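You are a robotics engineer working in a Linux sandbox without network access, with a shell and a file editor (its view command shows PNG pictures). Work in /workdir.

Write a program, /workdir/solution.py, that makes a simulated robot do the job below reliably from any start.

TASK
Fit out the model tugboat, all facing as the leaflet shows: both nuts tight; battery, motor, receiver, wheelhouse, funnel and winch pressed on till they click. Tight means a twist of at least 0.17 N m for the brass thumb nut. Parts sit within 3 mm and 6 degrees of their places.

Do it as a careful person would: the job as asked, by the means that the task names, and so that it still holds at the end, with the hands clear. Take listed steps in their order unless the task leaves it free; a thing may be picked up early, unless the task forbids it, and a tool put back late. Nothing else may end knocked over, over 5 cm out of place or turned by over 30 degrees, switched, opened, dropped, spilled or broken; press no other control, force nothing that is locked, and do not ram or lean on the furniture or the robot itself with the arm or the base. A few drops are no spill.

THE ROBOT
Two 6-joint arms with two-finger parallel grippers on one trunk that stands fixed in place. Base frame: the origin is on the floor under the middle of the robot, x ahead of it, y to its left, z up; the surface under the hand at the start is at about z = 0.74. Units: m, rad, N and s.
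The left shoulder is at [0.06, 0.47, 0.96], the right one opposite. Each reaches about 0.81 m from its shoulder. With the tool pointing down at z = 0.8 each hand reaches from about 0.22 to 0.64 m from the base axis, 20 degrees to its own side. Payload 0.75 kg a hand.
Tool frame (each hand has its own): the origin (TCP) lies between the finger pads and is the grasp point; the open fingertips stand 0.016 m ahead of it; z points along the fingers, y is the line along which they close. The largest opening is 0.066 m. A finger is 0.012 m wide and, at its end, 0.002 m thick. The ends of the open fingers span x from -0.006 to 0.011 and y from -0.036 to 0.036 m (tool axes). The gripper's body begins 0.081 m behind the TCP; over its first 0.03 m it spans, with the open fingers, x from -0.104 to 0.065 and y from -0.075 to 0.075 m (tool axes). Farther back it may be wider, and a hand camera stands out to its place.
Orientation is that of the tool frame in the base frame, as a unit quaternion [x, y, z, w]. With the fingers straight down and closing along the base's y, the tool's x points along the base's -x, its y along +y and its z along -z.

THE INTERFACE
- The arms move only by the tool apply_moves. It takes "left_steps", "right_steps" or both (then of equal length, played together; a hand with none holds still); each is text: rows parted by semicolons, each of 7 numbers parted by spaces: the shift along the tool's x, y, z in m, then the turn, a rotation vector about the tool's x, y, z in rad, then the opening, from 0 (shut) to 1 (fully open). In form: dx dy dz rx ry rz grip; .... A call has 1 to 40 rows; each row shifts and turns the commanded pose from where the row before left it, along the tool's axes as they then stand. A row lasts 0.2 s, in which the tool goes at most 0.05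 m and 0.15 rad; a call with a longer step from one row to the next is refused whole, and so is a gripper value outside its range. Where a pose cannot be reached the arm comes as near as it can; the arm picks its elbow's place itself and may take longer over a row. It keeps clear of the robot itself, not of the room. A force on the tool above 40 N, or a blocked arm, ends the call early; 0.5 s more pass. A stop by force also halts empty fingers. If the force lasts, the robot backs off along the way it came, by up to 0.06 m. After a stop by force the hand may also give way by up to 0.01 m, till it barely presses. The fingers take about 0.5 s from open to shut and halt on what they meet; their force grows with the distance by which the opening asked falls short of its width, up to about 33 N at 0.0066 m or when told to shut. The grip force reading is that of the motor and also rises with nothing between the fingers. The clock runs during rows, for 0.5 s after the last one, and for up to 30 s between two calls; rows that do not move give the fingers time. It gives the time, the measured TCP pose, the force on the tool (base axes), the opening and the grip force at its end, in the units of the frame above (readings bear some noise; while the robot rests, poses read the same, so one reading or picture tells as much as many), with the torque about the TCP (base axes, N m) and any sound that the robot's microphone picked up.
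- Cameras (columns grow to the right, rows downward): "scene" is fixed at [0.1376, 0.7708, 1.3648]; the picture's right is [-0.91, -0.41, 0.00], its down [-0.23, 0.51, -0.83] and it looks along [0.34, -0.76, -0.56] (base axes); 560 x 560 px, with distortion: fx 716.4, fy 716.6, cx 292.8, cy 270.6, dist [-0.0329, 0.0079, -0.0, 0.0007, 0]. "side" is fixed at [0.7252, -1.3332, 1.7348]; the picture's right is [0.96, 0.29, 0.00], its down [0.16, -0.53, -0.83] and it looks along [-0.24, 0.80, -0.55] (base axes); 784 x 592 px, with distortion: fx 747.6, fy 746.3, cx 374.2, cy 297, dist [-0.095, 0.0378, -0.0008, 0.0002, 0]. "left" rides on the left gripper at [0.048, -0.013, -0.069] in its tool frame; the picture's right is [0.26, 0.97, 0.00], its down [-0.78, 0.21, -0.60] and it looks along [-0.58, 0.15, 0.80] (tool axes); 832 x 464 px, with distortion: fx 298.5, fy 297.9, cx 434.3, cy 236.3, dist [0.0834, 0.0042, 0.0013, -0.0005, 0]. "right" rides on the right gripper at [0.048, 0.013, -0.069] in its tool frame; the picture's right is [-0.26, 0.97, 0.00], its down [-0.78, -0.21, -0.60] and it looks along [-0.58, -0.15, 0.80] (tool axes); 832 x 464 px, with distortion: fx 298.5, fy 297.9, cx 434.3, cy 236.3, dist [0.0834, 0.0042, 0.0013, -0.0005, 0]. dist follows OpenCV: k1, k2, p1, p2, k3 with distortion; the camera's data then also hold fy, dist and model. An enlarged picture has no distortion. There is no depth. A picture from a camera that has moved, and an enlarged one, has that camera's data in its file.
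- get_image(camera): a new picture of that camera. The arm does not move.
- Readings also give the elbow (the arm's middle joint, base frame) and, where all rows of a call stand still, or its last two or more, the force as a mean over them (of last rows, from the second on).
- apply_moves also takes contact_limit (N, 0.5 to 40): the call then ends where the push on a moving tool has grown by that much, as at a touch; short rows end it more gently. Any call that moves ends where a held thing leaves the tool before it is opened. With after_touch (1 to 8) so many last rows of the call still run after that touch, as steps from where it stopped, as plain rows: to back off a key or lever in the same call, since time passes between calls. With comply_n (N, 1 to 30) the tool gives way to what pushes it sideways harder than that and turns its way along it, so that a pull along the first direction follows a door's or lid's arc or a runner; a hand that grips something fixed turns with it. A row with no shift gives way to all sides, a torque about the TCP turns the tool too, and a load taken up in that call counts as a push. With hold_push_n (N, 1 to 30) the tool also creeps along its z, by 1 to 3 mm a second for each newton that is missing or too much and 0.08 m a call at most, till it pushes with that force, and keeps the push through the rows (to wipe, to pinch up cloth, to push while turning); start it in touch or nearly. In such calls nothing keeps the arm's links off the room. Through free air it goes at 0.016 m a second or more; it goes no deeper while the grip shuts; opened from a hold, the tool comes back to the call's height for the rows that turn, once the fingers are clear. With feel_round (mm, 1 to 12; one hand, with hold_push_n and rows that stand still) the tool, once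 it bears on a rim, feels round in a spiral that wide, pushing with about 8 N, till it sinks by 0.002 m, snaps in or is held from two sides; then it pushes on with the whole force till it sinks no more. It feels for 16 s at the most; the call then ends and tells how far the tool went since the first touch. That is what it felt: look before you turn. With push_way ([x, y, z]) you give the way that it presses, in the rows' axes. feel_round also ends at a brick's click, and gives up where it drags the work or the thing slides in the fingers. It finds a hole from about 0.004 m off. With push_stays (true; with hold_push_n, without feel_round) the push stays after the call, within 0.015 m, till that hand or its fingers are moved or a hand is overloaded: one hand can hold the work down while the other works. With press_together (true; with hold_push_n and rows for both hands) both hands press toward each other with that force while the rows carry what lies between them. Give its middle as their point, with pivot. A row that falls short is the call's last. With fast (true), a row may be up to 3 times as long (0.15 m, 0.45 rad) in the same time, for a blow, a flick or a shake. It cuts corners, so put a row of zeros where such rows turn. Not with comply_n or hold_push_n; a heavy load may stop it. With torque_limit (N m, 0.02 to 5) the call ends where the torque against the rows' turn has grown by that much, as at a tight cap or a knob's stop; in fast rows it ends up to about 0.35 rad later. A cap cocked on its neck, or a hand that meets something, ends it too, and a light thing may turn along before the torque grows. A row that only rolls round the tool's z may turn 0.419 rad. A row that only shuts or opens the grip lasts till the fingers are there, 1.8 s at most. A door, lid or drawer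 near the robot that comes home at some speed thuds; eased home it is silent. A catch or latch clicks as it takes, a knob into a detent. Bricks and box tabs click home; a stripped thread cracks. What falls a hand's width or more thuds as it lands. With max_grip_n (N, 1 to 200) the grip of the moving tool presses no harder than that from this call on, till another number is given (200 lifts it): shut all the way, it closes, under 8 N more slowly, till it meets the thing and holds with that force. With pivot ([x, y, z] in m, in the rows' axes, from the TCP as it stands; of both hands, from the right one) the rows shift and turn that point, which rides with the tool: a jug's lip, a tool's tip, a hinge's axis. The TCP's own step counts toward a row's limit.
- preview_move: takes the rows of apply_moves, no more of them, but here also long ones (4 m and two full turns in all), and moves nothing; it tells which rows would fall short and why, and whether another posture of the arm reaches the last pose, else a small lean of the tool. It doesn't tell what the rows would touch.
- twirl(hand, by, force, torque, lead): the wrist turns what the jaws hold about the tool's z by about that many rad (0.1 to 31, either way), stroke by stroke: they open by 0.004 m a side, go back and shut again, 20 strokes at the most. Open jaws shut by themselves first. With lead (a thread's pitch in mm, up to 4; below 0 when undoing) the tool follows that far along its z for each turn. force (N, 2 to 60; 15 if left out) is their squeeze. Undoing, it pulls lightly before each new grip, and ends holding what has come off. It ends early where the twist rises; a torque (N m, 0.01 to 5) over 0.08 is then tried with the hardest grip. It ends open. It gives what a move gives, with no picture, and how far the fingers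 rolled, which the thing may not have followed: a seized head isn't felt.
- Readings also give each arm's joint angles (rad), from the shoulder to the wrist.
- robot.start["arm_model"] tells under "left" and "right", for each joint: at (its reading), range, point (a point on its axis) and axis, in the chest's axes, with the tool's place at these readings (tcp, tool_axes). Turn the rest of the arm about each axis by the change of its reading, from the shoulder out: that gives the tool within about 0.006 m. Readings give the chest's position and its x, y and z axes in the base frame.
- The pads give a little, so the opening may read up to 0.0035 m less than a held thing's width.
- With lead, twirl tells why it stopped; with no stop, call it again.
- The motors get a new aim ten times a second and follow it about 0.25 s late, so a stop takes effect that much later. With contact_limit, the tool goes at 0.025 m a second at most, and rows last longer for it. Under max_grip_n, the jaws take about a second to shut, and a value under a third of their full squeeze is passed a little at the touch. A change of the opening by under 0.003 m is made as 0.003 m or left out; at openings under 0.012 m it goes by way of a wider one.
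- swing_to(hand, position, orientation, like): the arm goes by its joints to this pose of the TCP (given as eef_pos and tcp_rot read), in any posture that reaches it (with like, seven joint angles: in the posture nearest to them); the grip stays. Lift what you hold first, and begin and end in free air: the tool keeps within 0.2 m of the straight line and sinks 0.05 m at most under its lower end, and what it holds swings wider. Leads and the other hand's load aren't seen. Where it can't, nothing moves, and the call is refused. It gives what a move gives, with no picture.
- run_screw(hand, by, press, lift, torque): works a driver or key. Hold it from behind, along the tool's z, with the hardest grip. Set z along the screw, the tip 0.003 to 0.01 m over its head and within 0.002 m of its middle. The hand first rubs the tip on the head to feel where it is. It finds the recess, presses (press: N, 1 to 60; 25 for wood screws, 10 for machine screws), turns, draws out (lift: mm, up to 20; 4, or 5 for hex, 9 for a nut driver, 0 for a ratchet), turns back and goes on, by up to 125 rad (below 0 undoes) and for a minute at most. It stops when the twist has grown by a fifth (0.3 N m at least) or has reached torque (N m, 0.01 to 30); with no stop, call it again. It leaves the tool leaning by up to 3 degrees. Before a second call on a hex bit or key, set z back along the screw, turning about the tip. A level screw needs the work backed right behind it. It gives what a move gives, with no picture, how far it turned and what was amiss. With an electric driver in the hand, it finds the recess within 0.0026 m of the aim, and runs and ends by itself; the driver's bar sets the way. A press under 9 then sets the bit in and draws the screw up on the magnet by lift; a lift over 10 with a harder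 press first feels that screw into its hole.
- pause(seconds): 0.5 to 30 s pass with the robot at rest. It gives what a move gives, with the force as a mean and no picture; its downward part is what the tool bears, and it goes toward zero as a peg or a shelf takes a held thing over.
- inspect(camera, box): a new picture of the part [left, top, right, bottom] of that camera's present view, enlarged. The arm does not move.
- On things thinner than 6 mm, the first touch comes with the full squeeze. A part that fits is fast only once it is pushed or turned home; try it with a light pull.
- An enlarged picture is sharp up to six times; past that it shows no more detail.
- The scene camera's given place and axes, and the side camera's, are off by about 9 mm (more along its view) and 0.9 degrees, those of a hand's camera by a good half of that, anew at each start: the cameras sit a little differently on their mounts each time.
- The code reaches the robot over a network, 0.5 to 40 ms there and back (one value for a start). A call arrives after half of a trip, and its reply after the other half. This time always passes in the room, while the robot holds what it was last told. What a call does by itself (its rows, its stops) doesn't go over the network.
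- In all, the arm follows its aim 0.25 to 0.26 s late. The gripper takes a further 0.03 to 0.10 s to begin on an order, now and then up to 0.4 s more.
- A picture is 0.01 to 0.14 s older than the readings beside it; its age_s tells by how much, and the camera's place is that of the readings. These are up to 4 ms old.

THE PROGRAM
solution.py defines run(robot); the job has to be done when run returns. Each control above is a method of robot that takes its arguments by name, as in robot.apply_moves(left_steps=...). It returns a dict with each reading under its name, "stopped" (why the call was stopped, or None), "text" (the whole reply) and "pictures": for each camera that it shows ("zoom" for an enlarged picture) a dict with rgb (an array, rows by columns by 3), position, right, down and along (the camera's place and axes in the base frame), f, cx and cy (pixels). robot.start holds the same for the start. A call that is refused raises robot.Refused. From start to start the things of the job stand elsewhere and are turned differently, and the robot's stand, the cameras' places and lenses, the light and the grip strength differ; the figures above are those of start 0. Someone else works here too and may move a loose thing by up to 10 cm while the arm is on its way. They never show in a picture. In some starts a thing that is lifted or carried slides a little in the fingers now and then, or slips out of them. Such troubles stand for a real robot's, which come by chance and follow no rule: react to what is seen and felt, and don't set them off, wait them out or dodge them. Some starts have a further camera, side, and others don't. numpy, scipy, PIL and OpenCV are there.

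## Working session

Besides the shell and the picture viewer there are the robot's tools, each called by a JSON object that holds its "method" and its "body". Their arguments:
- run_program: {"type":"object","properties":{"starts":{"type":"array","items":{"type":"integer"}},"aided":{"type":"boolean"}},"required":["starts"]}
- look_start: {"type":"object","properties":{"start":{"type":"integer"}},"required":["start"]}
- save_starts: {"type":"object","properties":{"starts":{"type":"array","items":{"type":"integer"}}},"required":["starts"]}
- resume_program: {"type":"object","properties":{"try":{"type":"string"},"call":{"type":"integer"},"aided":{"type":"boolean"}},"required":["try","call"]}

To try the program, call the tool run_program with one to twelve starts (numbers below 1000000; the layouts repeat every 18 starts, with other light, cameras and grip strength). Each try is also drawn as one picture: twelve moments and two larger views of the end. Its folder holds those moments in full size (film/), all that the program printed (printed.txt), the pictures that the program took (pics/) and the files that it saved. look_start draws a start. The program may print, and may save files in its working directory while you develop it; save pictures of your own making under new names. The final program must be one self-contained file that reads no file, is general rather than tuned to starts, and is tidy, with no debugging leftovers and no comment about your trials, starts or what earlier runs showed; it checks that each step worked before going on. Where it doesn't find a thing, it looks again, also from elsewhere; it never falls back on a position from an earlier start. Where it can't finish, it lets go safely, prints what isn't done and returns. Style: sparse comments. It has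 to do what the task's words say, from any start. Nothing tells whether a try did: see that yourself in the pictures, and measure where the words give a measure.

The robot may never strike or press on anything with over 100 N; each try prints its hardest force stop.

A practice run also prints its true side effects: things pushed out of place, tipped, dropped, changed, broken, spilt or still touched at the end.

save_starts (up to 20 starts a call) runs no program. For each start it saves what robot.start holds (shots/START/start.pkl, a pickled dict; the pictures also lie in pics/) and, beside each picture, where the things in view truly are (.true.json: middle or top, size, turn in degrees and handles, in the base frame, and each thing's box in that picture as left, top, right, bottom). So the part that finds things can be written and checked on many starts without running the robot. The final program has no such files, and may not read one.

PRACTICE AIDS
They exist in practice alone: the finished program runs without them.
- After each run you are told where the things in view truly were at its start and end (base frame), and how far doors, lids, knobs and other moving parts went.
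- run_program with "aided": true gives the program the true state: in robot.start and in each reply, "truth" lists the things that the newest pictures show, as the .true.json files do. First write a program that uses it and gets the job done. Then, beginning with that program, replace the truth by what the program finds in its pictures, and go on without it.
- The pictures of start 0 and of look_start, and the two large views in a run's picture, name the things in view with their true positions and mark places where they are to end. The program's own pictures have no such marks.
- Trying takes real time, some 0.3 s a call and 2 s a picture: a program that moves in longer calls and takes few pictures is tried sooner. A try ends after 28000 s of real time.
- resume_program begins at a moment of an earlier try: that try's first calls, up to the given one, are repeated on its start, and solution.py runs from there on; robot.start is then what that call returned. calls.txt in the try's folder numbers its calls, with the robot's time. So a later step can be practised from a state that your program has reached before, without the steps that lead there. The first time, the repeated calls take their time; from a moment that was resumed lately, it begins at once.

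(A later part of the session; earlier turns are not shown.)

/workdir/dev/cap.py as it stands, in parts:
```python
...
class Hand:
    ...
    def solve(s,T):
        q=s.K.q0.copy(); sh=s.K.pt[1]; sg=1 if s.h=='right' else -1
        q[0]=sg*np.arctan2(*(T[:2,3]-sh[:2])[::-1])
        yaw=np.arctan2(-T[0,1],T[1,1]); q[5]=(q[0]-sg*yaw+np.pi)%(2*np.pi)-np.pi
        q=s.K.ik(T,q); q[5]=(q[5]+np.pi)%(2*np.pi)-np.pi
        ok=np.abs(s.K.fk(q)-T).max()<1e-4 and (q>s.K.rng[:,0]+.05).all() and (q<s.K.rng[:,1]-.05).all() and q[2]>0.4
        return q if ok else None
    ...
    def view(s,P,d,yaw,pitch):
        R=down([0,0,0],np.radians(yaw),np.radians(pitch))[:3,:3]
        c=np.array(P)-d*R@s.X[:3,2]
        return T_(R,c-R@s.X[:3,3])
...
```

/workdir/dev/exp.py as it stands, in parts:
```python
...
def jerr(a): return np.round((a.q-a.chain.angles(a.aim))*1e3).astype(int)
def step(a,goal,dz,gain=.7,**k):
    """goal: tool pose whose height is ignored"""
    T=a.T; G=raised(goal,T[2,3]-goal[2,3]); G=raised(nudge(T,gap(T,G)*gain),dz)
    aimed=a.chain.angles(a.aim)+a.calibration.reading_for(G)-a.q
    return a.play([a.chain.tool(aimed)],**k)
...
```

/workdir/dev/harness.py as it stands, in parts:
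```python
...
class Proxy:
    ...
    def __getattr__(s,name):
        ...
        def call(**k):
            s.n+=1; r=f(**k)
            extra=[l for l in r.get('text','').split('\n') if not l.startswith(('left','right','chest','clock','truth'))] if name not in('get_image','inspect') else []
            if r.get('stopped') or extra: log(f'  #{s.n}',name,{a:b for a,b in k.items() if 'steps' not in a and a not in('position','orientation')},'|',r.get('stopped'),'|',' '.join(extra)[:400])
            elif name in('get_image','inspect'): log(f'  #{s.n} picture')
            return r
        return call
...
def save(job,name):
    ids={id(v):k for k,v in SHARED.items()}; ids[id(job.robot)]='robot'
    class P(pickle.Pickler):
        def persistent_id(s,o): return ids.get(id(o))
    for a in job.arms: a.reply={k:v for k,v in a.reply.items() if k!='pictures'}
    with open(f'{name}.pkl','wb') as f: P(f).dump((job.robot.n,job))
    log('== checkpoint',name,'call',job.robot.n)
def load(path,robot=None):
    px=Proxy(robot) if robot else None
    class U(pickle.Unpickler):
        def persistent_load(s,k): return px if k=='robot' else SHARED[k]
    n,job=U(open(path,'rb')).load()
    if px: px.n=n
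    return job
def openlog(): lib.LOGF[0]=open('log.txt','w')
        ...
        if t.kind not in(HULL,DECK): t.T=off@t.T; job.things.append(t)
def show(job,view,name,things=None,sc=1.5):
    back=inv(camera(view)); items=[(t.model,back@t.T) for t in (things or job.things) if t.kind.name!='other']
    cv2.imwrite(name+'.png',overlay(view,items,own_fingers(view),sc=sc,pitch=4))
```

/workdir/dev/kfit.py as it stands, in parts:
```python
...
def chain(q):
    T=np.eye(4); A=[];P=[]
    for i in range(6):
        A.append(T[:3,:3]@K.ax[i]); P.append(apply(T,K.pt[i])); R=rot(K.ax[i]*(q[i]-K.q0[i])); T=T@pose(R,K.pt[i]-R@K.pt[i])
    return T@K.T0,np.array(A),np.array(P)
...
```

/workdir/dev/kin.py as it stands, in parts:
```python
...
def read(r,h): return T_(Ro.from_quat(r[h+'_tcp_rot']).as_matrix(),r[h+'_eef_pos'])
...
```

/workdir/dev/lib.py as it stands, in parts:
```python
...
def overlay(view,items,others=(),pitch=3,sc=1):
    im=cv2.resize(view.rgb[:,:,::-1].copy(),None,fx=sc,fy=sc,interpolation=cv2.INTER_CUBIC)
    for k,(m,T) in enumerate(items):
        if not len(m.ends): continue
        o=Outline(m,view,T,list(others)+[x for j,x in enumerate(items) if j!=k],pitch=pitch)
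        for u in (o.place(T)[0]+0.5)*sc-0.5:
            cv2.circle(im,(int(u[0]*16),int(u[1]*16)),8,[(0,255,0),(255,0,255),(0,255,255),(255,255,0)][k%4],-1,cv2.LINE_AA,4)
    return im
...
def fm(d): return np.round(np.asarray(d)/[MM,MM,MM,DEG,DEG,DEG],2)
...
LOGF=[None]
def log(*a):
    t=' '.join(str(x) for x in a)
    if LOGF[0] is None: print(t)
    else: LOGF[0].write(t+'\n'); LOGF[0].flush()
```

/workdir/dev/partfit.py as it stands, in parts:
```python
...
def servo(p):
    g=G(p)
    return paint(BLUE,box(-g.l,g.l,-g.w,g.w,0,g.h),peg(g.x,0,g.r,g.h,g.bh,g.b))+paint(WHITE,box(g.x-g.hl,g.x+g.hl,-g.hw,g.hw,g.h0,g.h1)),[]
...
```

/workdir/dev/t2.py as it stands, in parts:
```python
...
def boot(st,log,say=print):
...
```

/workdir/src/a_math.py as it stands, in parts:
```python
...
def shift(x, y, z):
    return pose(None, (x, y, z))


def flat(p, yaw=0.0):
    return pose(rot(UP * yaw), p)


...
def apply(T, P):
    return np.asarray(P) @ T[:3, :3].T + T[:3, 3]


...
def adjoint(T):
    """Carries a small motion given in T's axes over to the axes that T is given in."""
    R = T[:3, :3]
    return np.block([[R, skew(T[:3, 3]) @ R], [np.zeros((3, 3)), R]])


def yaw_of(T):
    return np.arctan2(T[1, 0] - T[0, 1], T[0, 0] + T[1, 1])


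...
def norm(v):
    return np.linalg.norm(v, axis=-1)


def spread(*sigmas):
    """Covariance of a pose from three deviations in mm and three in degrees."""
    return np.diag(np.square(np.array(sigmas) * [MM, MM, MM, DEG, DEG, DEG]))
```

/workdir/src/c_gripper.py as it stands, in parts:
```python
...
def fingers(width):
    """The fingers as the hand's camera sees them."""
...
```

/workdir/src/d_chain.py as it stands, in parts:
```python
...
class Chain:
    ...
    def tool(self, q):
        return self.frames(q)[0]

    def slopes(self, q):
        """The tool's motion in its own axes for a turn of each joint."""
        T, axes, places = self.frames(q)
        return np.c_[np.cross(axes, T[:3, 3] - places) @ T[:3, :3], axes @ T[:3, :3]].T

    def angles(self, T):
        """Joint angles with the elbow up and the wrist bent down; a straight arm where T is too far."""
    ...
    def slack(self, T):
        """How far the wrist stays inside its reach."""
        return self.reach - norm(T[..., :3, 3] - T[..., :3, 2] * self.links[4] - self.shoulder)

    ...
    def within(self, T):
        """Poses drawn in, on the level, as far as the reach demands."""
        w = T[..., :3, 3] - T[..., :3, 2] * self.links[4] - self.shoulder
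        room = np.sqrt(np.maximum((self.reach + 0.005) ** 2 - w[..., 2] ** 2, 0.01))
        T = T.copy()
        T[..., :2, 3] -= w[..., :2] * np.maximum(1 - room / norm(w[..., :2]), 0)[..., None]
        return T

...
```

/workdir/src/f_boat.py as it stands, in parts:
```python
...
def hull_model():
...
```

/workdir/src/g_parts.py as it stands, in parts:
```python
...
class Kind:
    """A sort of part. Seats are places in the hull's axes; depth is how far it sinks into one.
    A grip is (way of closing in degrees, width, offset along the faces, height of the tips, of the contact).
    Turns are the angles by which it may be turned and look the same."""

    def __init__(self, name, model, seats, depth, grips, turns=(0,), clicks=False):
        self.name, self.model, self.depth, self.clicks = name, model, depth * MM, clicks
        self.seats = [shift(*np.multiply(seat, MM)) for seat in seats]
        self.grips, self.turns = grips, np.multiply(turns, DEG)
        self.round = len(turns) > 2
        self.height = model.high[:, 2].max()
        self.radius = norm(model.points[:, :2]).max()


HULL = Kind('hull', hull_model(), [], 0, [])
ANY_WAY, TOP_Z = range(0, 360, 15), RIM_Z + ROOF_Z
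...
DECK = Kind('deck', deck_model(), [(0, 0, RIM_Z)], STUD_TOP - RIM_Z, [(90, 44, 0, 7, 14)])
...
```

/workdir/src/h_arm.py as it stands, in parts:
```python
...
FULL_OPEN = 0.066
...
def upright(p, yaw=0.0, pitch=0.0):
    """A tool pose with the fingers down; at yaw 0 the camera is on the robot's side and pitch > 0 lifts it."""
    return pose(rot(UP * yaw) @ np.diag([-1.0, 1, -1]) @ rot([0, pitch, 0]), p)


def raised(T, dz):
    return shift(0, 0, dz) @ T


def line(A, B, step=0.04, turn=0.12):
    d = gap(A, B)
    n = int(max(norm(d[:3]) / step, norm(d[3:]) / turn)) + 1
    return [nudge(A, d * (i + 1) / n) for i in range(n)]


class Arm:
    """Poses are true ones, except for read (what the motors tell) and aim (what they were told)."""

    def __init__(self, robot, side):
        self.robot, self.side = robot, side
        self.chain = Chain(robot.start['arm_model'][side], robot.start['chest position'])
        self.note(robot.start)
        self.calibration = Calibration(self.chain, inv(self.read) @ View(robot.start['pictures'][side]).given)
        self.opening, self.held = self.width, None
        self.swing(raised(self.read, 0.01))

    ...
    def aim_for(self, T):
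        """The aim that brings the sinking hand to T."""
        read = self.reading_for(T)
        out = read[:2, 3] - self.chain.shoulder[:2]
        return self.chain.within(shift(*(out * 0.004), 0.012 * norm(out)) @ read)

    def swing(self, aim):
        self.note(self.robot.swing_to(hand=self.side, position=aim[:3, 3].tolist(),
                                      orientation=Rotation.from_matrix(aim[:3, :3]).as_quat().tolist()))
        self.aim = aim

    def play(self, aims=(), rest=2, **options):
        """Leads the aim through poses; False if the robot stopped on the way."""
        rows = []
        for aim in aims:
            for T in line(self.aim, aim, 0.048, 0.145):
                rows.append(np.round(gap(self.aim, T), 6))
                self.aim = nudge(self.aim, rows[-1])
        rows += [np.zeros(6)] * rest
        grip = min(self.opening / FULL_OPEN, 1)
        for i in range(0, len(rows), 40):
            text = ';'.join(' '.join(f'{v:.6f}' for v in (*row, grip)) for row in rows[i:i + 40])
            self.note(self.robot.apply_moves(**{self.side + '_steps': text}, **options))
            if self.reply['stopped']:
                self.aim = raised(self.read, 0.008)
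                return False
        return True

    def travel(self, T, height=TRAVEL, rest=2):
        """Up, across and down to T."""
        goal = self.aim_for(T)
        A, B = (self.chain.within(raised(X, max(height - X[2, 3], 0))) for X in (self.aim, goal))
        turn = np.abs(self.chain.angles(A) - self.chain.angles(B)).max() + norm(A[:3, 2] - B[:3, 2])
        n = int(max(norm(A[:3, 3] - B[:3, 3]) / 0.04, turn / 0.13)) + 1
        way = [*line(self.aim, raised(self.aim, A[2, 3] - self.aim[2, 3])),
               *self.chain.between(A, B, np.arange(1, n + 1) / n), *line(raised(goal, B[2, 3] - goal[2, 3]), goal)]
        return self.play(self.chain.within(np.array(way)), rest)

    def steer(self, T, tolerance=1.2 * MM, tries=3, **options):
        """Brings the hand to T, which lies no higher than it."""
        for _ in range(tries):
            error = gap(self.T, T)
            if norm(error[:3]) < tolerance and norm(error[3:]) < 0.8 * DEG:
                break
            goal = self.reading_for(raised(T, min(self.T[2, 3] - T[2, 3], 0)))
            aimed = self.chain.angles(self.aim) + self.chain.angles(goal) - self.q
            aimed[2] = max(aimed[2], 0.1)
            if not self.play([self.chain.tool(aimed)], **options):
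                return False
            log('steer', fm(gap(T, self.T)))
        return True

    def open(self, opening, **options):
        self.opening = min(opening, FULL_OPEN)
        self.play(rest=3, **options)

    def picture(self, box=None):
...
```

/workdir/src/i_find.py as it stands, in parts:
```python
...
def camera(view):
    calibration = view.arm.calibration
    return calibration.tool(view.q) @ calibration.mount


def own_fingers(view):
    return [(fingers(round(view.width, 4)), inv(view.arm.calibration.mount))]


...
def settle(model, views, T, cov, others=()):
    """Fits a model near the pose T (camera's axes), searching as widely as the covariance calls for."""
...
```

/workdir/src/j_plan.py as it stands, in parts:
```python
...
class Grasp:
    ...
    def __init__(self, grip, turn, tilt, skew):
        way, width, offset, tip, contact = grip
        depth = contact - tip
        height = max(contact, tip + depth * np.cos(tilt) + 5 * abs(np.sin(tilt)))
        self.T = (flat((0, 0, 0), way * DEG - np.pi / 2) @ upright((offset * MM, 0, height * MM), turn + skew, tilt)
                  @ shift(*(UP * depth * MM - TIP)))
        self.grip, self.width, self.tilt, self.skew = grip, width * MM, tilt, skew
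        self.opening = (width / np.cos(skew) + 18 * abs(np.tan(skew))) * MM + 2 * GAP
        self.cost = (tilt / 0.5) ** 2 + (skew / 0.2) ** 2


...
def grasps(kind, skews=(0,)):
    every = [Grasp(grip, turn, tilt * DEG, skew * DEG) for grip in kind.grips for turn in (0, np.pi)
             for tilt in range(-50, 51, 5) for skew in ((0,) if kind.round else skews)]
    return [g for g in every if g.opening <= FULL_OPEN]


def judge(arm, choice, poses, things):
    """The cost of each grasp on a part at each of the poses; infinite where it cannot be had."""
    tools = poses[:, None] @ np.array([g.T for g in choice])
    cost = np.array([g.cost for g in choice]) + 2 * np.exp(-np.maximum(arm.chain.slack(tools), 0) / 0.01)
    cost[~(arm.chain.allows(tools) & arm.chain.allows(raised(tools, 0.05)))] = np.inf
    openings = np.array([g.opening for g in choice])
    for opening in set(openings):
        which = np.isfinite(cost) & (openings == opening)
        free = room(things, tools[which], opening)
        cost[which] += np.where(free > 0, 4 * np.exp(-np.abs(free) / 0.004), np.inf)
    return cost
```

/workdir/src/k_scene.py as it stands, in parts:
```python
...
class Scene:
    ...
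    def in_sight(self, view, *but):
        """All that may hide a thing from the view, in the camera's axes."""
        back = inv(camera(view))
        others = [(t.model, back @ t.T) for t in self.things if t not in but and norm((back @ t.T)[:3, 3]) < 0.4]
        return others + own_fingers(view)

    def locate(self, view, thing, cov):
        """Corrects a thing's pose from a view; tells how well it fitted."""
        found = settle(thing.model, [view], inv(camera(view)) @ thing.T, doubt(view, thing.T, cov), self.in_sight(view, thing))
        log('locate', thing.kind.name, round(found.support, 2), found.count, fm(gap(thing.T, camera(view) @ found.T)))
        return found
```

```bash
cd /workdir && D=$(ls -d runs/* | tail -1); echo $D; grep -v 'picture\|steer' $D/log.txt | sed "s/'push_way': [^}]*//"; cat $D/printed.txt
```

```text
runs/015_start11
plan receiver 0.7 left (90, 32, 0, 4, 9) 5
locate receiver 0.71 141 [ 0.68  0.82  0.13 -0.    0.01  0.1 ]
shut 0.0312 33.1 0.032 [-0.13  0.02 -0.42  0.03 -0.1   0.02]
lifted 0.0312
hold 0.71 171 [-0.64  0.02  0.    0.57  0.29  0.19]
hold 0.67 171 [ 0.02  0.01 -0.01  0.06 -0.05 -0.01]
locate hull 0.73 601 [ 0.33 -0.33 -0.02  0.03  0.08 -0.05]
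over [ 0.79  2.23 29.3  -0.69  0.01  0.17]
sink (0, 0, 0) before [-0.5  -0.32  7.6   0.04  0.08 -0.02] touch [-0.12 -0.25  1.29  0.03 -0.09 -0.02] [ 0.57 -0.8   1.9 ] 1.3
   up [-5.52 -5.71 34.8  -1.55  1.42 -0.05]
hold 0.64 171 [-0.05  0.01  0.    0.01  0.13 -0.03]
locate hull 0.56 599 [-1.12 -2.23 -1.75 -0.19 -0.47  0.53]
sink (2, 0, 0) before [2.92 0.87 8.75 0.08 0.04 0.08] touch [ 0.38 -2.14  8.81 -0.72  0.71 -0.38] [-0.92  1.08  7.79] 1.3
  #79 apply_moves {'hold_push_n': 5, } | stopped in row 2 (left hand): it sank and bears again, or is held from two sides; the commanded pose is now the measured one | the left tool went since the first touch: [0.0003, 0.0022, -0.0051] stopped in row 2 (left hand): it sank and bears again, or is held from two sides; the commanded pose is now the measured one
   felt [-2.18 -2.08  3.77 -1.61  1.14 -0.5 ] [-0.26  0.17  5.92] 10.1
   up [-5.73 -6.23 46.26 -2.39  2.14 -0.55]
hold 0.63 171 [-0.07 -0.01  0.06  0.01  0.2   0.06]
locate hull 0.57 592 [-1.52 -1.3   0.01 -0.13 -0.09  0.49]
sink (0, -2.5, 0) before [ 1.63 -2.57  8.82  0.05 -0.16 -0.1 ] touch [-5.18 -1.54  9.04 -0.72  0.69  0.17] [-1.74  0.38  7.9 ] 1.3
  #97 apply_moves {'hold_push_n': 5, } | None | the left tool went since the first touch: [-0.0035, -0.0012, -0.0051]
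   felt [-4.22 -4.82  3.82 -0.59  0.77  1.06] [ 0.55 -0.55  6.04] 17.3
   up [-8.02 -6.98 37.2  -2.15  2.61  1.04]
hold 0.63 171 [-0.03 -0.01  0.04 -0.02  0.1   0.04]
locate hull 0.55 596 [-2.47 -2.25  0.16 -0.06 -0.04  0.56]
sink (-2, 2, 0) before [-1.97  2.49  8.63  0.12 -0.18  0.11] touch [-1.97  2.39  8.63  0.12 -0.18  0.11] [ 1.6  -1.34  6.03] 1.3
  #109 apply_moves {'hold_push_n': 5, } | None | the left tool went since the first touch: [-0.0044, -0.0003, -0.0047]
   felt [-2.24 -2.12  4.04 -0.29  0.5   1.34] [-0.09  0.28  6.14] 16.7
   up [-5.59 -5.96 42.85 -1.52  1.69  1.72]
hold 0.63 171 [-0.01 -0.01  0.02 -0.05  0.03 -0.04]
locate hull 0.55 612 [-2.99 -1.85  0.09 -0.02  0.05  0.78]
sink (1, 1, 3) before [ 2.4   1.79  8.65  0.26 -0.18  3.35] touch [ 2.29  1.7   8.65  0.26 -0.18  3.35] [ 1.15 -1.26  5.74] 1.3
  #120 apply_moves {'hold_push_n': 5, } | None | the left tool went since the first touch: [-0.0028, 0.0031, -0.005]
   felt [-1.17 -1.01  3.58 -0.92  0.03  2.35] [-0.81  0.15  6.03] 17.2
   up [-8.94 -0.71 37.38 -2.61  1.58  2.82]
hold 0.64 171 [-0.05  0.01  0.03 -0.01  0.18 -0.  ]
locate hull 0.61 602 [-3.06 -0.76  1.17  0.3   0.38  0.78]
sink (0, 0, 0) before [-0.3  -0.85  8.23  0.02 -0.06 -0.03] touch [-0.98 -0.57  5.54  0.02 -0.07  0.04] [-1.03  1.34  4.1 ] 1.3
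  #131 apply_moves {'hold_push_n': 5, } | stopped in row 2 (left hand): it sank and bears again, or is held from two sides; the commanded pose is now the measured one | the left tool went since the first touch: [-0.0019, 0.0011, -0.0035] stopped in row 2 (left hand): it sank and bears again, or is held from two sides; the commanded pose is now the measured one
   felt [-1.84 -2.21  1.99  0.72 -0.83  0.34] [ 0.35 -0.23  6.54] 10.4
press 10 [-1.35 -1.41  1.79  0.89 -0.84  0.5 ] [-3.2   3.15  6.88]
press 15 [-1.33 -1.31  1.59  0.89 -0.84  0.5 ] [-6.65  6.23 15.37]
  #134 apply_moves {'hold_push_n': 20, } | None | heard: snap
press 20 [-1.55 -1.38  0.79  0.89 -0.84  0.5 ] [-8.7   8.06 19.97]
opened [-1.72 -1.8   0.99  0.81 -0.76  0.5 ] [-0.45  0.51  0.14]
locate hull 0.76 751 [-0.95 -0.59  0.93  0.19  0.13  0.27]
locate receiver 0.77 116 [-0.71 -1.05  1.15  0.46 -0.47  0.09]
plan servo 2.2 right (90, 12, -6, 10, 15) -5
locate servo 0.65 91 [-0.58 -1.44  0.03  0.07 -0.01  0.12]
shut 0.0108 32.6 0.012 [-0.46  0.99  1.62 -0.23 -0.21  0.32]
lifted 0.0108
hold 0.61 126 [ 1.11 -0.76 -0.24  0.74  0.44  0.29]
hold 0.6 126 [ 0.28 -0.03  0.25 -0.19  0.21 -0.39]
locate hull 0.64 587 [-1.76 -0.92  1.78  0.34  0.13  0.19]
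over [-0.54  1.19 27.68 -1.   -0.49 -0.76]
sink (0, 0, 0) before [ 3.31 -2.91  7.6  -1.43 -1.01 -0.21] touch [ 3.07 -2.28  7.55 -1.17 -0.79 -0.22] [3.83 3.26 4.2 ] 1.4
  #154 apply_moves {'hold_push_n': 5, } | stopped in row 2 (right hand): it sank and bears again, or is held from two sides; the commanded pose is now the measured one | the right tool went since the first touch: [0.0048, 0.0058, -0.007] stopped in row 2 (right hand): it sank and bears again, or is held from two sides; the commanded pose is now the measured one
   felt [-2.12  3.53  0.48 -0.17 -0.38 -0.43] [-1.04 -2.2   5.56] 11.2
   up [-0.01 -0.18 41.28 -1.45 -1.34 -0.29]
hold 0.6 119 [ 0.26 -0.26  0.74 -0.05  0.28 -0.37]
locate hull 0.61 586 [ 0.79 -1.35  0.08  0.06 -0.01 -0.56]
sink (2, 0, 0) before [ 2.36 -2.04  8.33 -1.01 -0.6   0.62] touch [ 0.44  0.67  8.3  -0.17 -0.01  0.51] [2.29 2.17 0.19] 1.3
  #161 apply_moves {'hold_push_n': 5, } | stopped in row 2 (right hand): it sank and bears again, or is held from two sides; the commanded pose is now the measured one | the right tool went since the first touch: [0.0015, 0.0016, -0.0073] stopped in row 2 (right hand): it sank and bears again, or is held from two sides; the commanded pose is now the measured one
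   felt [-1.26  2.61  0.77  0.36  0.61  0.51] [0.45 0.59 4.89] 4.4
   up [ 0.56 -1.11 42.1  -0.72 -0.06  0.72]
hold 0.54 122 [ 0.03 -0.21  0.13 -0.12  0.1  -0.06]
locate hull 0.67 610 [ 2.63 -3.34 -0.42  0.01 -0.01 -1.5 ]
sink (0, -2, 0) before [ 4.06 -1.06  8.54 -1.47 -1.23  0.46] touch [ 3.47 -0.45  8.48 -1.13 -0.92  0.21] [3.85 2.74 3.32] 1.3
  #168 apply_moves {'hold_push_n': 5, } | stopped in row 2 (right hand): it sank and bears again, or is held from two sides; the commanded pose is now the measured one | the right tool went since the first touch: [0.0022, 0.0052, -0.0069] stopped in row 2 (right hand): it sank and bears again, or is held from two sides; the commanded pose is now the measured one
   felt [-1.83  2.81  1.33 -0.04 -0.25  0.26] [-0.49 -1.19  4.4 ] 4.0
   up [ 0.23  0.11 41.61 -1.13 -1.09  0.31]
hold 0.57 123 [ 0.09 -0.1   0.12 -0.2  -0.07  0.19]
locate hull 0.63 598 [ 1.1  -1.7   0.04 -0.01 -0.03 -0.63]
sink (-1.5, 1.5, 0) before [-0.04  1.8   8.41 -0.28 -0.46  0.03] touch [-1.14  1.96  6.16 -0.02 -0.22  0.02] [3.89 3.33 0.84] 1.4
  #176 apply_moves {'hold_push_n': 5, } | None | the right tool went since the first touch: [-0.0086, -0.0066, 0.0001]
   felt [ 3.8  -6.44  1.31  0.78  1.04 -1.74] [ 0.17 -0.64  5.82] 17.9
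   up [  7.02 -12.45  33.16  -1.32  -1.06  -1.4 ]
hold 0.56 123 [-0.02 -0.09 -0.15 -0.18 -0.24  0.07]
locate hull 0.18 596 [ 6.74 -8.57  0.52 -0.28 -0.3  -0.91]
sink (0, 0, 3) before [-0.52  0.2   7.58 -1.2  -0.92  2.37] touch [-0.98  0.46  7.45 -1.04 -0.77  2.21] [2.39 2.43 3.54] 1.5
  #183 apply_moves {'hold_push_n': 5, } | stopped in row 2 (right hand): it sank and bears again, or is held from two sides; the commanded pose is now the measured one | the right tool went since the first touch: [-0.001, 0.0005, -0.0069] stopped in row 2 (right hand): it sank and bears again, or is held from two sides; the commanded pose is now the measured one
   felt [-1.98 -0.87  0.48 -0.4  -0.39 -0.56] [-0.91 -1.1   5.74] 6.8
   up [ 0.61 -4.58 41.62 -1.39 -1.17 -0.42]
hold 0.55 119 [ 0.11 -0.05  0.22  0.11 -0.61 -0.65]
locate hull 0.47 619 [ 1.46 -3.03 -0.98  0.37  0.03 -2.5 ]
sink (0, 0, 0) before [ 2.94  1.06  9.81 -1.16 -1.36  0.68] touch [ 1.38  2.72  8.33 -0.61 -0.96  0.33] [3.5  3.22 2.03] 1.3
  #190 apply_moves {'hold_push_n': 5, } | stopped in row 2 (right hand): it sank and bears again, or is held from two sides; the commanded pose is now the measured one | the right tool went since the first touch: [-0.001, 0.002, -0.0065] stopped in row 2 (right hand): it sank and bears again, or is held from two sides; the commanded pose is now the measured one
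   felt [-1.22  2.13  1.29  0.15  0.25  0.64] [-0.47  0.03  5.5 ] 4.9
opened [-1.53  2.31  3.52 -0.01  0.09  0.72] [-2.6  -2.94 -0.04]
locate hull 0.71 588 [-0.08  1.65  0.21 -0.15  0.24 -0.99]
locate servo 0.67 70 [ 0.88  0.19 -0.22 -0.06 -0.52 -0.09]
```

```bash
cd /workdir && cat > solution.py <<'EOF'
import sys; sys.path.insert(0,'/workdir/dev')
from exp import *
def run(robot):
    openlog(); job=load('/workdir/runs/011_start11/boot.pkl',robot); a=job.arms[1]; c=a.chain
    old=load('/workdir/runs/013_start11/servo.pkl'); T=raised(job.hull.T@SERVO.seats[0],.0277)@inv(old.arms[1].grip); z0=T[2,3]; a.opening=.011
    log(np.round(c.angles(T),2),c.slack(T))
    def rep(tag): log('%-10s'%tag,'z %.1f'%((a.T[2,3]-z0)*1e3),'aim %.1f'%((a.aim[2,3]-z0)*1e3),jerr(a),a.force,a.reply['right_joint angles'],a.reply['clock'])
    for mode in range(7):
        a.travel(T); rep('travel')
        if mode==0:
            for i in range(2): a.play(); rep('rest')
            for i in range(3): a.play([raised(a.aim,-.001)]); rep('-1')
        if mode==1:
            for i in range(2): a.play([raised(a.aim,-.006)]); rep('-6')
        if mode==2:
            for i in range(2): step(a,T,-.006); rep('step')
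        if mode==3:
            a.picture(); sum(i*i for i in range(20000000)); a.play(); rep('compute')
        if mode==4:
            for i in range(2): a.play(line(a.aim,raised(a.aim,-.006),.001)); rep('-6 slow')
        if mode==5:
            for i in range(2): a.play([shift(.0015,.0015,0)@a.aim]); rep('out')
        if mode==6:
            for i in range(2): a.play([shift(-.0015,-.0015,0)@a.aim]); rep('in')
EOF
```

```text
(no output)
```

{"method": "resume_program", "body": {"try": "011_start11", "call": 44, "aided": true}}

```text
start 11: the program ran to its end; ended at 122 s after 24 calls; force stops 0; side effects: none; picture: runs/016_start11/film.png
truly, at the start (base frame, m): open tugboat hull middle [0.453, 0.032, 0.788], turned -86.0 degrees; green tugboat deck middle [0.288, 0.078, 0.754], turned -88.0 degrees; blue rudder servo middle [0.279, -0.219, 0.754], turned 12.0 degrees; ballast bar middle [0.626, -0.293, 0.748], turned -156.0 degrees; ballast bar middle [0.421, -0.233, 0.748], turned 50.0 degrees; yellow battery pack middle [0.61, 0.107, 0.754], turned 1.0 degrees; drive motor middle [0.53, 0.244, 0.755], turned 10.0 degrees; red radio receiver middle [0.426, 0.281, 0.748], turned 156.0 degrees; brass thumb nut middle [0.355, -0.229, 0.748], turned 143.0 degrees; brass thumb nut middle [0.485, -0.277, 0.748], turned -141.0 degrees; white wheelhouse middle [0.306, 0.348, 0.762], turned -83.0 degrees; orange funnel middle [0.559, -0.138, 0.761], turned 176.0 degrees; towing winch middle [0.562, 0.184, 0.753], turned -150.0 degrees; capstan drum middle [0.443, -0.39, 0.778], turned -90.0 degrees
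truly, at the end (base frame, m): open tugboat hull middle [0.453, 0.032, 0.788], turned -86.0 degrees; green tugboat deck middle [0.288, 0.078, 0.754], turned -88.0 degrees; blue rudder servo middle [0.279, -0.219, 0.754], turned 12.0 degrees; ballast bar middle [0.626, -0.293, 0.748], turned -156.0 degrees; ballast bar middle [0.421, -0.233, 0.748], turned 50.0 degrees; yellow battery pack middle [0.61, 0.107, 0.754], turned 1.0 degrees; drive motor middle [0.53, 0.244, 0.755], turned 10.0 degrees; red radio receiver middle [0.426, 0.281, 0.748], turned 156.0 degrees; brass thumb nut middle [0.355, -0.229, 0.748], turned 143.0 degrees; brass thumb nut middle [0.485, -0.277, 0.748], turned -141.0 degrees; white wheelhouse middle [0.306, 0.348, 0.762], turned -83.0 degrees; orange funnel middle [0.559, -0.138, 0.761], turned 176.0 degrees; towing winch middle [0.562, 0.184, 0.753], turned -150.0 degrees; tugboat leaflet middle [0.779, 0.05, 0.873], turned -88.0 degrees; capstan drum middle [0.443, -0.39, 0.778], turned -90.0 degrees
```

```bash
cd /workdir && D=$(ls -d runs/* | tail -1); echo $D; grep -v 'picture\|steer' $D/log.txt; cat $D/printed.txt
```

```text
runs/016_start11
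[ 0.76 -0.38  0.53  0.06  1.38 -0.88] 0.010537711373238778
travel     z 0.8 aim 5.1 [ -1 -14  48   2 -24   1] [ 0.68 -0.04  0.77] [0.761, 0.993, 0.0, 0.735, 0.068, 1.388, -0.846] 85.2
rest       z 0.5 aim 5.1 [ -2 -12  45   4 -21  -1] [0.94 0.72 0.99] [0.761, 0.993, 0.0, 0.737, 0.068, 1.388, -0.846] 86.1
rest       z 0.1 aim 5.1 [ -1 -12  47   2 -22   2] [0.43 0.7  0.87] [0.761, 0.993, 0.0, 0.737, 0.068, 1.386, -0.846] 87.1
-1         z -3.3 aim 4.1 [ -1  -7  45   1 -20   0] [-2.77 -3.1   0.72] [0.761, 1.0, 0.0, 0.737, 0.068, 1.386, -0.846] 88.2
-1         z -4.5 aim 3.1 [ -1  -5  42   1 -18   0] [-4.48 -4.24  0.61] [0.763, 1.004, 0.0, 0.733, 0.068, 1.386, -0.846] 89.3
-1         z -5.2 aim 2.1 [ -1  -5  40   1 -17   0] [-4.34 -4.36  0.38] [0.763, 1.005, 0.0, 0.731, 0.068, 1.386, -0.846] 90.4
travel     z 1.0 aim 5.1 [-1  6  8  1 -4  1] [0.42 0.21 0.71] [0.763, 1.011, 0.0, 0.7, 0.068, 1.403, -0.846] 93.1
-6         z -4.2 aim -0.9 [ 0  4 10  0 -6  1] [ 0.45 -0.08  0.94] [0.763, 1.016, 0.0, 0.707, 0.068, 1.391, -0.846] 94.3
-6         z -9.9 aim -6.9 [-1  7  3  1  1  0] [0.18 0.35 1.15] [0.763, 1.023, 0.0, 0.714, 0.068, 1.379, -0.848] 95.4
travel     z 2.7 aim 5.1 [-1  6  2  1  2  0] [0.26 0.16 0.65] [0.763, 1.011, 0.0, 0.693, 0.066, 1.41, -0.846] 98.1
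step       z -4.2 aim -0.9 [ -1  14 -11   2  14   3] [0.51 0.76 1.17] [0.763, 1.012, 0.0, 0.714, 0.066, 1.388, -0.846] 99.2
step       z -13.3 aim -6.8 [-2 16 -3  2  4 -1] [1.64 1.75 0.52] [0.763, 1.014, 0.0, 0.744, 0.066, 1.351, -0.853] 100.3
travel     z 3.5 aim 5.1 [ 0  8 -4 -3  4  4] [0.09 0.26 1.08] [0.763, 1.016, 0.0, 0.682, 0.065, 1.415, -0.845] 103.1
compute    z 2.8 aim 5.1 [-1 10 -6 -1  6  2] [0.26 0.25 1.08] [0.763, 1.016, 0.0, 0.684, 0.065, 1.415, -0.845] 105.0
travel     z 2.9 aim 5.1 [-2 -1 16 -1 -4 -1] [0.39 0.48 0.54] [0.763, 1.005, 0.0, 0.705, 0.065, 1.405, -0.846] 107.7
-6 slow    z -4.7 aim -0.9 [-1  4 12 -3 -3  1] [1.24 1.18 1.1 ] [0.761, 1.014, 0.0, 0.714, 0.065, 1.389, -0.846] 110.0
-6 slow    z -11.7 aim -6.9 [ 0  3 17 -3 -8  2] [1.19 0.78 0.93] [0.761, 1.021, 0.0, 0.724, 0.065, 1.372, -0.846] 112.3
travel     z 2.8 aim 5.1 [-1  0 14 -1 -4  3] [0.3  0.39 0.65] [0.763, 1.004, 0.0, 0.707, 0.065, 1.403, -0.843] 115.1
out        z -1.3 aim 5.1 [ -1  -2  32  -1 -12   3] [-4.06 -4.14  0.09] [0.763, 1.018, 0.0, 0.693, 0.065, 1.41, -0.843] 116.2
out        z -1.7 aim 5.1 [  0  -5  39  -1 -18   1] [-4.58 -4.51 -0.08] [0.763, 1.031, 0.0, 0.668, 0.065, 1.421, -0.843] 117.3
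travel     z 2.7 aim 5.1 [-1  0 14 -1 -4  2] [0.41 0.52 0.94] [0.763, 1.005, 0.0, 0.705, 0.065, 1.403, -0.845] 120.0
in         z -3.8 aim 5.1 [-1 15  6 -1 -1  2] [2.1  1.98 0.34] [0.763, 1.005, 0.0, 0.726, 0.065, 1.393, -0.845] 121.1
in         z -13.7 aim 5.1 [ 0 29 13 -2 -6  2] [ 4.68  4.37 -0.62] [0.763, 1.005, 0.0, 0.757, 0.065, 1.377, -0.846] 122.3
```

```bash
cd /workdir && python3 - <<'EOF'
s=open('src/h_arm.py').read()
old=s[s.index("    def steer(self"):s.index("    def open(self")]
new='''    def step(self, T, drop, point):
        """Sinks by drop while a point of the hand moves over its place at T. The sticky elbow is spared."""
        now = self.T
        error = gap(now @ point, raised(T, apply(now, point[:3, 3])[2] - apply(T, point[:3, 3])[2]) @ point)
        J = adjoint(inv(point)) @ self.chain.slopes(self.q + self.calibration.x[:6])
        weight = np.linalg.inv(spread(0.4, 0.4, 0.4, 0.6, 0.6, 0.3))
        turn = np.linalg.solve(J.T @ weight @ J + np.diag([0, 0, 0.01 ** -2, 0, 0, 0]), J.T @ weight @ error)
        aim = raised(self.chain.tool(self.chain.angles(self.aim) + 0.8 * turn), -drop)
        return self.play(line(self.aim, self.chain.within(aim), 0.008))

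    def lower(self, T, point, tolerance=1.2 * MM):
        """Brings the hand down to T in shrinking steps."""
        for count in range(9):
            error = (self.T @ point - T @ point)[:3, 3]
            log('lower', np.round(error / MM, 1), np.round(gap(T, self.T)[3:] / DEG, 1))
            if error[2] < 1.2 * MM and (norm(error[:2]) < tolerance or count > 6):
                break
            if not self.step(T, max(error[2] * (0.55 if error[2] > 4 * MM else 0.9), 0), point):
                return False
        return True

    def unstick(self):
        """The aim at which the shoulder, having last sunk, is about to rise."""
        out = norm(self.read[:2, 3] - self.chain.shoulder[:2])
        return self.chain.tool(self.chain.angles(self.aim) - [0, 0.045 * out, 0.006, 0, 0, 0])

    def rise(self, height, speed=0.012):
        start = self.unstick()
        way = np.array([start, *line(start, raised(start, height), speed)])
        return self.play(self.chain.within(way))

    def push(self, force, aims=(), rest=2, **options):
        """Bears straight down; tells whether something snapped home."""
        self.play(aims, rest, hold_push_n=force, push_way=np.round(-self.T[2, :3], 4).tolist(), **options)
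        self.aim, self.adrift = self.read, True
        return 'snap' in self.reply['text']

'''
s=s.replace(old,new)
s=s.replace('''        self.aim = aim

''','''        self.aim, self.adrift = aim, False

''')
s=s.replace("                self.aim = raised(self.read, 0.008)\n","                self.aim, self.adrift = self.read, True\n")
s=s.replace('''        goal = self.aim_for(T)
        A, B =''','''        if self.adrift:
            self.play(self.chain.within(np.array(line(self.aim, raised(self.aim, max(height - self.aim[2, 3], 0))))))
            self.swing(self.chain.within(raised(self.read, 0.015)))
        goal = self.aim_for(T)
        A, B =''')
s=s.replace('''    """Poses are true ones, except for read (what the motors tell) and aim (what they were told)."""''','''    """Poses are true ones, except for read (what the motors tell) and aim (what they were told).
    After a push or a stop the aim is adrift: known only roughly."""''')
open('src/h_arm.py','w').write(s)

s=open('src/g_parts.py').read()
import re
s=s.replace("(way of closing in degrees, width, offset along the faces, height of the tips, of the contact)","(way of closing in degrees, width, the contact's middle, height of the fingertips)")
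def conv(m):
    way,w,off,tip,c=m.groups(); off=int(off)
    return f"({way}, {w}, ({off}, 0, {c}), {tip})"
s=re.sub(r"\((0|90), ([\d.]+), (-?\d+), ([\d.]+), (\d+)\)",conv,s)
s=s.replace("Kind('hull', hull_model(), [], 0, [])","Kind('hull', hull_model(), [], 0, [(90, 5, (x, y, 75), 67) for x in (-30, 0, 30) for y in (-53.6, 53.6)])")
open('src/g_parts.py','w').write(s)

s=open('src/j_plan.py').read()
old=s[s.index("        way, width, offset"):s.index("        self.grip, self.width")]
new='''        way, width, (x, y, z), tip = grip
        depth = z - tip
        contact = np.array([x, y, max(z, tip + depth * np.cos(tilt) + 5 * abs(np.sin(tilt)))]) * MM
        self.point = shift(*(TIP - UP * depth * MM))
        self.T = upright(contact, (way - 90) * DEG + turn + skew, tilt) @ inv(self.point)
'''
s=s.replace(old,new).replace("2 * np.exp(-np.maximum(arm.chain.slack(tools), 0) / 0.01)","3 * np.exp(-np.maximum(arm.chain.slack(tools), 0) / 0.02)")
open('src/j_plan.py','w').write(s)
EOF
grep -n "Kind(" -A2 src/g_parts.py | grep -o "\[(\(0\|90\).*" | cut -c1-120
cat > src/l_hands.py <<'EOF'


# ---------------------------------------------------------------- taking and placing

LYING = spread(3, 3, 0.5, 0.3, 0.3, 4)
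NUDGED = spread(4, 4, 0.7, 0.2, 0.2, 1.5)
GRIPPED = spread(2, 2, 2, 3, 3, 3)


class Hands(Scene):
    def see_held(self, view, cov=GRIPPED):
        """Measures how the held part sits in the fingers."""
        arm, thing = view.arm, view.arm.held
        mount = arm.calibration.mount
        found = settle(thing.model, [view], inv(mount) @ arm.grip, cov, self.in_sight(view, thing))
        log('held', thing.kind.name, round(found.support, 2), found.count, fm(gap(arm.grip, mount @ found.T)), arm.width)
        arm.grip = mount @ found.T
        thing.T = arm.T @ arm.grip
        show(self, view, 'held', [thing])

    def see_lying(self, view, thing, cov):
        thing.T = flat((*thing.T[:2, 3], TABLE), yaw_of(thing.T))
        found = self.locate(view, thing, cov)
        thing.T = camera(view) @ found.T
        show(self, view, 'lying', [thing])

    def take(self, arm, thing, grasp):
        self.use(arm)
        arm.opening = min(grasp.opening + 6 * MM, FULL_OPEN)
        hover = thing.kind.height - grasp.grip[3] * MM + 22 * MM
        for _ in range(3):
            arm.travel(raised(thing.T @ grasp.T, hover))
            self.see_lying(arm.picture(), thing, LYING if thing.kind not in (HULL, DECK) else NUDGED)
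            goal = flat(thing.T[:3, 3], yaw_of(thing.T)) @ grasp.T
            if norm((goal - arm.T)[:2, 3]) < 7 * MM:
                break
        arm.opening = grasp.opening
        arm.lower(goal, grasp.point, 1.8 * MM)
        arm.grip, arm.held = inv(arm.T) @ thing.T, thing
        arm.open(0)
        log('shut', arm.width, grasp.width, fm(gap(goal, arm.T)))

    def lift(self, arm):
        arm.rise(0.05)
        self.see_held(arm.picture())

    def let_go(self, arm, opening):
        thing = arm.held
        thing.T, arm.held = arm.T @ arm.grip, None
        arm.open(opening)
        arm.rise(0.05)

    def set_down(self, arm, T, opening):
        foot = arm.grip
        arm.travel(raised(T, 0.025) @ inv(foot))
        arm.lower(raised(T, 2 * MM) @ inv(foot), foot, 3 * MM)
        arm.push(2, rest=4)
        log('set', fm(gap(T, arm.T @ arm.grip)), arm.force)
        self.let_go(arm, opening)

    def drag(self, arm, way):
        start = arm.unstick()
        arm.play([start, *line(start, shift(*way) @ start, 0.005)])
        log('dragged', np.round(way, 3), fm(gap(shift(*way) @ arm.held.T, arm.T @ arm.grip)), arm.force)

    def insert(self, arm, base, seat):
        kind = arm.held.kind
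        height = lambda: (inv(base.T @ seat) @ arm.T @ arm.grip)[2, 3]
        arm.lower(raised(base.T @ seat, kind.depth + 2 * MM) @ inv(arm.grip), arm.grip, 1.0 * MM)
        log('before', fm(gap(base.T @ seat, arm.T @ arm.grip)))
        snapped = arm.push(3, rest=5)
        log('touch', fm(gap(base.T @ seat, arm.T @ arm.grip)), arm.force)
        if height() > kind.depth - 1.8 * MM:
            snapped |= arm.push(5, feel_round=4)
            log('felt', fm(gap(base.T @ seat, arm.T @ arm.grip)), arm.force)
        for force in (12, 18, 24, 30) if kind.clicks else ():
            if not snapped:
                snapped = arm.push(force, rest=6)
                log('press', force, fm(gap(base.T @ seat, arm.T @ arm.grip)), arm.force)
EOF
cat >> dev/lib.py <<'EOF'
def show(job,view,name,things=None,sc=1.5):
    if LOGF[0] is None: return
    back=inv(camera(view)); items=[(t.model,back@t.T) for t in (things or job.things) if t.kind.name!='other']
    cv2.imwrite(f'o{job.robot.n:03d}_{name}.jpg',overlay(view,items,own_fingers(view),sc=sc,pitch=4))
EOF
python3 - <<'EOF'
s=open('/workdir/dev/harness.py').read()
s=s[:s.index('def show(')]
s=s.replace("{a:b for a,b in k.items() if 'steps' not in a and a not in('position','orientation')},'|',r.get('stopped'),'|',","{a:b for a,b in k.items() if 'steps' not in a and a not in('position','orientation','push_way')},'|',")
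s=s.replace("            elif name in('get_image','inspect'): log(f'  #{s.n} picture')\n","")
open('/workdir/dev/harness.py','w').write(s)
EOF
cat > solution.py <<'EOF'
import sys; sys.path.insert(0,'/workdir/dev')
from exp import *
def best(job,t,targets,vertical=False):
    others=[o for o in job.things if o is not t]; G=grasps(t.kind); B=None
    for a in job.arms:
        c=judge(a,G,np.array([t.T,*targets]),others).sum(0); g=c.argmin()
        if B is None or c[g]<B[0]: B=c[g],a,G[g]
    log('best',t.kind.name,round(B[0],1),B[1].side,B[2].grip,round(B[2].tilt/DEG)); return B[1:]
def run(robot):
    openlog(); job=load('/workdir/runs/011_start11/boot.pkl',robot); job.__class__=Hands
    for a in job.arms: a.adrift=False
    T=shift(-.035,0,0)@job.deck.T; a,g=best(job,job.deck,[T]); job.take(a,job.deck,g); job.lift(a); job.set_down(a,T,g.opening); job.see_lying(a.picture(),job.deck,NUDGED)
    save(job,'deck')
    way=np.array([-.065,0,0]); a,g=best(job,job.hull,[shift(*way)@job.hull.T]); g.opening=.02; job.take(a,job.hull,g); job.drag(a,way); job.let_go(a,.02); job.see_lying(a.picture(),job.hull,NUDGED)
    save(job,'drag')
EOF
```

```text
[(90, 5, (x, y, 75), 67) for x in (-30, 0, 30) for y in (-53.6, 53.6)])
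[(0, 44, (0, 0, 11), 7.5), (90, 14, (0, 0, 10), 5)], (0, 180))
[(90, 30, (0, 0, 16), 8), (0, 56, (0, 0, 16), 8)], clicks=True)
[(90, 26, (0, 0, 9), 4), (0, 52, (0, 0, 19), 9)], clicks=True)
[(0, 23, (0, 0, 16), 11), (90, 12, (-6, 0, 15), 10)])
[(90, 32, (0, 0, 9), 4), (0, 22, (0, 0, 9), 4)], (0, 180), True)
[(0, 0, RIM_Z)], STUD_TOP - RIM_Z, [(90, 44, (0, 0, 14), 7)])
[(90, 25, (0, 0, 10), 5)], ANY_WAY)
[(90, 43.2, (0, 0, 33), 20), (0, 43.2, (0, 0, 33), 20)], clicks=True)
[(90, 26, (0, 0, 26), 18)], ANY_WAY, True)
[(90, 28, (0, 0, 7), 3.5), (0, 20, (0, 0, 7), 3.5)], (0, 180), True)
```

{"method": "resume_program", "body": {"try": "011_start11", "call": 44, "aided": true}}

```text
start 11: the program ran to its end; ended at 135 s after 34 calls; force stops 0; side effects: none; picture: runs/017_start11/film.png
truly, at the start (base frame, m): open tugboat hull middle [0.453, 0.032, 0.788], turned -86.0 degrees; green tugboat deck middle [0.288, 0.078, 0.754], turned -88.0 degrees; blue rudder servo middle [0.279, -0.219, 0.754], turned 12.0 degrees; ballast bar middle [0.626, -0.293, 0.748], turned -156.0 degrees; ballast bar middle [0.421, -0.233, 0.748], turned 50.0 degrees; yellow battery pack middle [0.61, 0.107, 0.754], turned 1.0 degrees; drive motor middle [0.53, 0.244, 0.755], turned 10.0 degrees; red radio receiver middle [0.426, 0.281, 0.748], turned 156.0 degrees; brass thumb nut middle [0.355, -0.229, 0.748], turned 143.0 degrees; brass thumb nut middle [0.485, -0.277, 0.748], turned -141.0 degrees; white wheelhouse middle [0.306, 0.348, 0.762], turned -83.0 degrees; orange funnel middle [0.559, -0.138, 0.761], turned 176.0 degrees; towing winch middle [0.562, 0.184, 0.753], turned -150.0 degrees; capstan drum middle [0.443, -0.39, 0.778], turned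 -90.0 degrees
truly, at the end (base frame, m): open tugboat hull middle [0.401, 0.04, 0.788], turned -84.0 degrees; green tugboat deck middle [0.255, 0.076, 0.754], turned -88.0 degrees; blue rudder servo middle [0.279, -0.219, 0.754], turned 12.0 degrees; ballast bar middle [0.626, -0.293, 0.748], turned -156.0 degrees; ballast bar middle [0.421, -0.233, 0.748], turned 50.0 degrees; yellow battery pack middle [0.61, 0.107, 0.754], turned 1.0 degrees; drive motor middle [0.53, 0.244, 0.755], turned 10.0 degrees; red radio receiver middle [0.426, 0.281, 0.748], turned 156.0 degrees; brass thumb nut middle [0.355, -0.229, 0.748], turned 143.0 degrees; brass thumb nut middle [0.485, -0.277, 0.748], turned -141.0 degrees; white wheelhouse middle [0.306, 0.348, 0.762], turned -83.0 degrees; orange funnel middle [0.559, -0.138, 0.761], turned 176.0 degrees; towing winch middle [0.562, 0.184, 0.753], turned -150.0 degrees; brass crown nut middle [0.313, -0.58, 0.748], turned 90.0 degrees; capstan drum middle [0.443, -0.39, 0.778], turned -90.0 degrees; planked capstan base middle [0.453, -0.55, 0.798], turned -90.0 degrees
```

```bash
cd /workdir && D=$(ls -d runs/* | tail -1); echo $D; cat $D/log.txt; cat $D/printed.txt; ls $D
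```

```text
runs/017_start11
best deck 0.0 left (90, 44, (0, 0, 14), 7) 0
locate deck 0.9 562 [ 0.14 -1.26  0.97  0.12 -0.1  -0.18]
lower [ 1.1  2.  47.9] [-0.3 -0.3 -0.2]
lower [-1.2 -0.5 20.9] [ 0.1 -0.4 -0.2]
lower [-0.  -1.5  8.6] [0.2 0.1 0.4]
lower [-0.5  0.4  3.6] [-0.2 -0.5  0.3]
lower [0.5 0.7 0.7] [ 0.  -0.1 -0. ]
shut 0.0432 0.044 [-0.62 -0.38 -0.53  0.   -0.14 -0.05]
held deck 0.75 711 [-1.36  0.7  -0.06  0.06 -0.11  0.1 ] 0.0432
lower [-0.4 -1.6 24.2] [-0.2 -0.4  0.2]
lower [-1.   1.  11.6] [-0.2 -0.4  0.2]
lower [-0.8  3.   4.2] [-0.4 -0.7 -0. ]
lower [0.6 1.  2.5] [-0.1 -0.4 -0.4]
lower [ 1.7 -1.9  1.5] [0.3 0.6 0.1]
lower [ 1.2 -0.6 -0.2] [0.2 0.2 0.1]
set [ 0.09  0.97  0.81  0.09 -0.12  0.09] [-0.52  0.54  2.45]
locate deck 0.85 561 [ 0.94 -0.23  0.98  0.09 -0.19 -0.17]
== checkpoint deck call 64
best hull 0.2 left (90, 5, (-30, -53.6, 75), 67) 5
locate hull 0.77 761 [-0.4  -0.81  0.52  0.2  -0.06 -0.04]
lower [ 1.  -0.4 55.7] [-0.4 -0.7 -0.1]
lower [ 0.2 -0.2 23.4] [-0.3 -0.3  0. ]
lower [-0.3 -0.1 10.7] [-0.3 -0.3  0. ]
lower [0.5 0.2 4. ] [-0.2 -0.3  0. ]
lower [0.7 0.  2.4] [-0.2 -0.3  0. ]
lower [ 0.3 -0.3 -0.3] [-0.1 -0.3  0.1]
shut 0.0041 0.005 [ 0.27 -0.12  0.7  -0.07 -0.34  0.3 ]
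dragged [-0.065  0.     0.   ] [-6.08 15.04  0.64  0.67 -0.09  1.48] [ 5.81 -4.11 -3.46]
locate hull 0.74 689 [-0.69 -1.04  0.57  0.18 -0.13  0.8 ]
== checkpoint drag call 78
calls.txt
deck.pkl
drag.pkl
film
film.png
log.txt
o047_lying.jpg
o054_held.jpg
o064_lying.jpg
o068_lying.jpg
o078_lying.jpg
pics
printed.txt
solution.py
```

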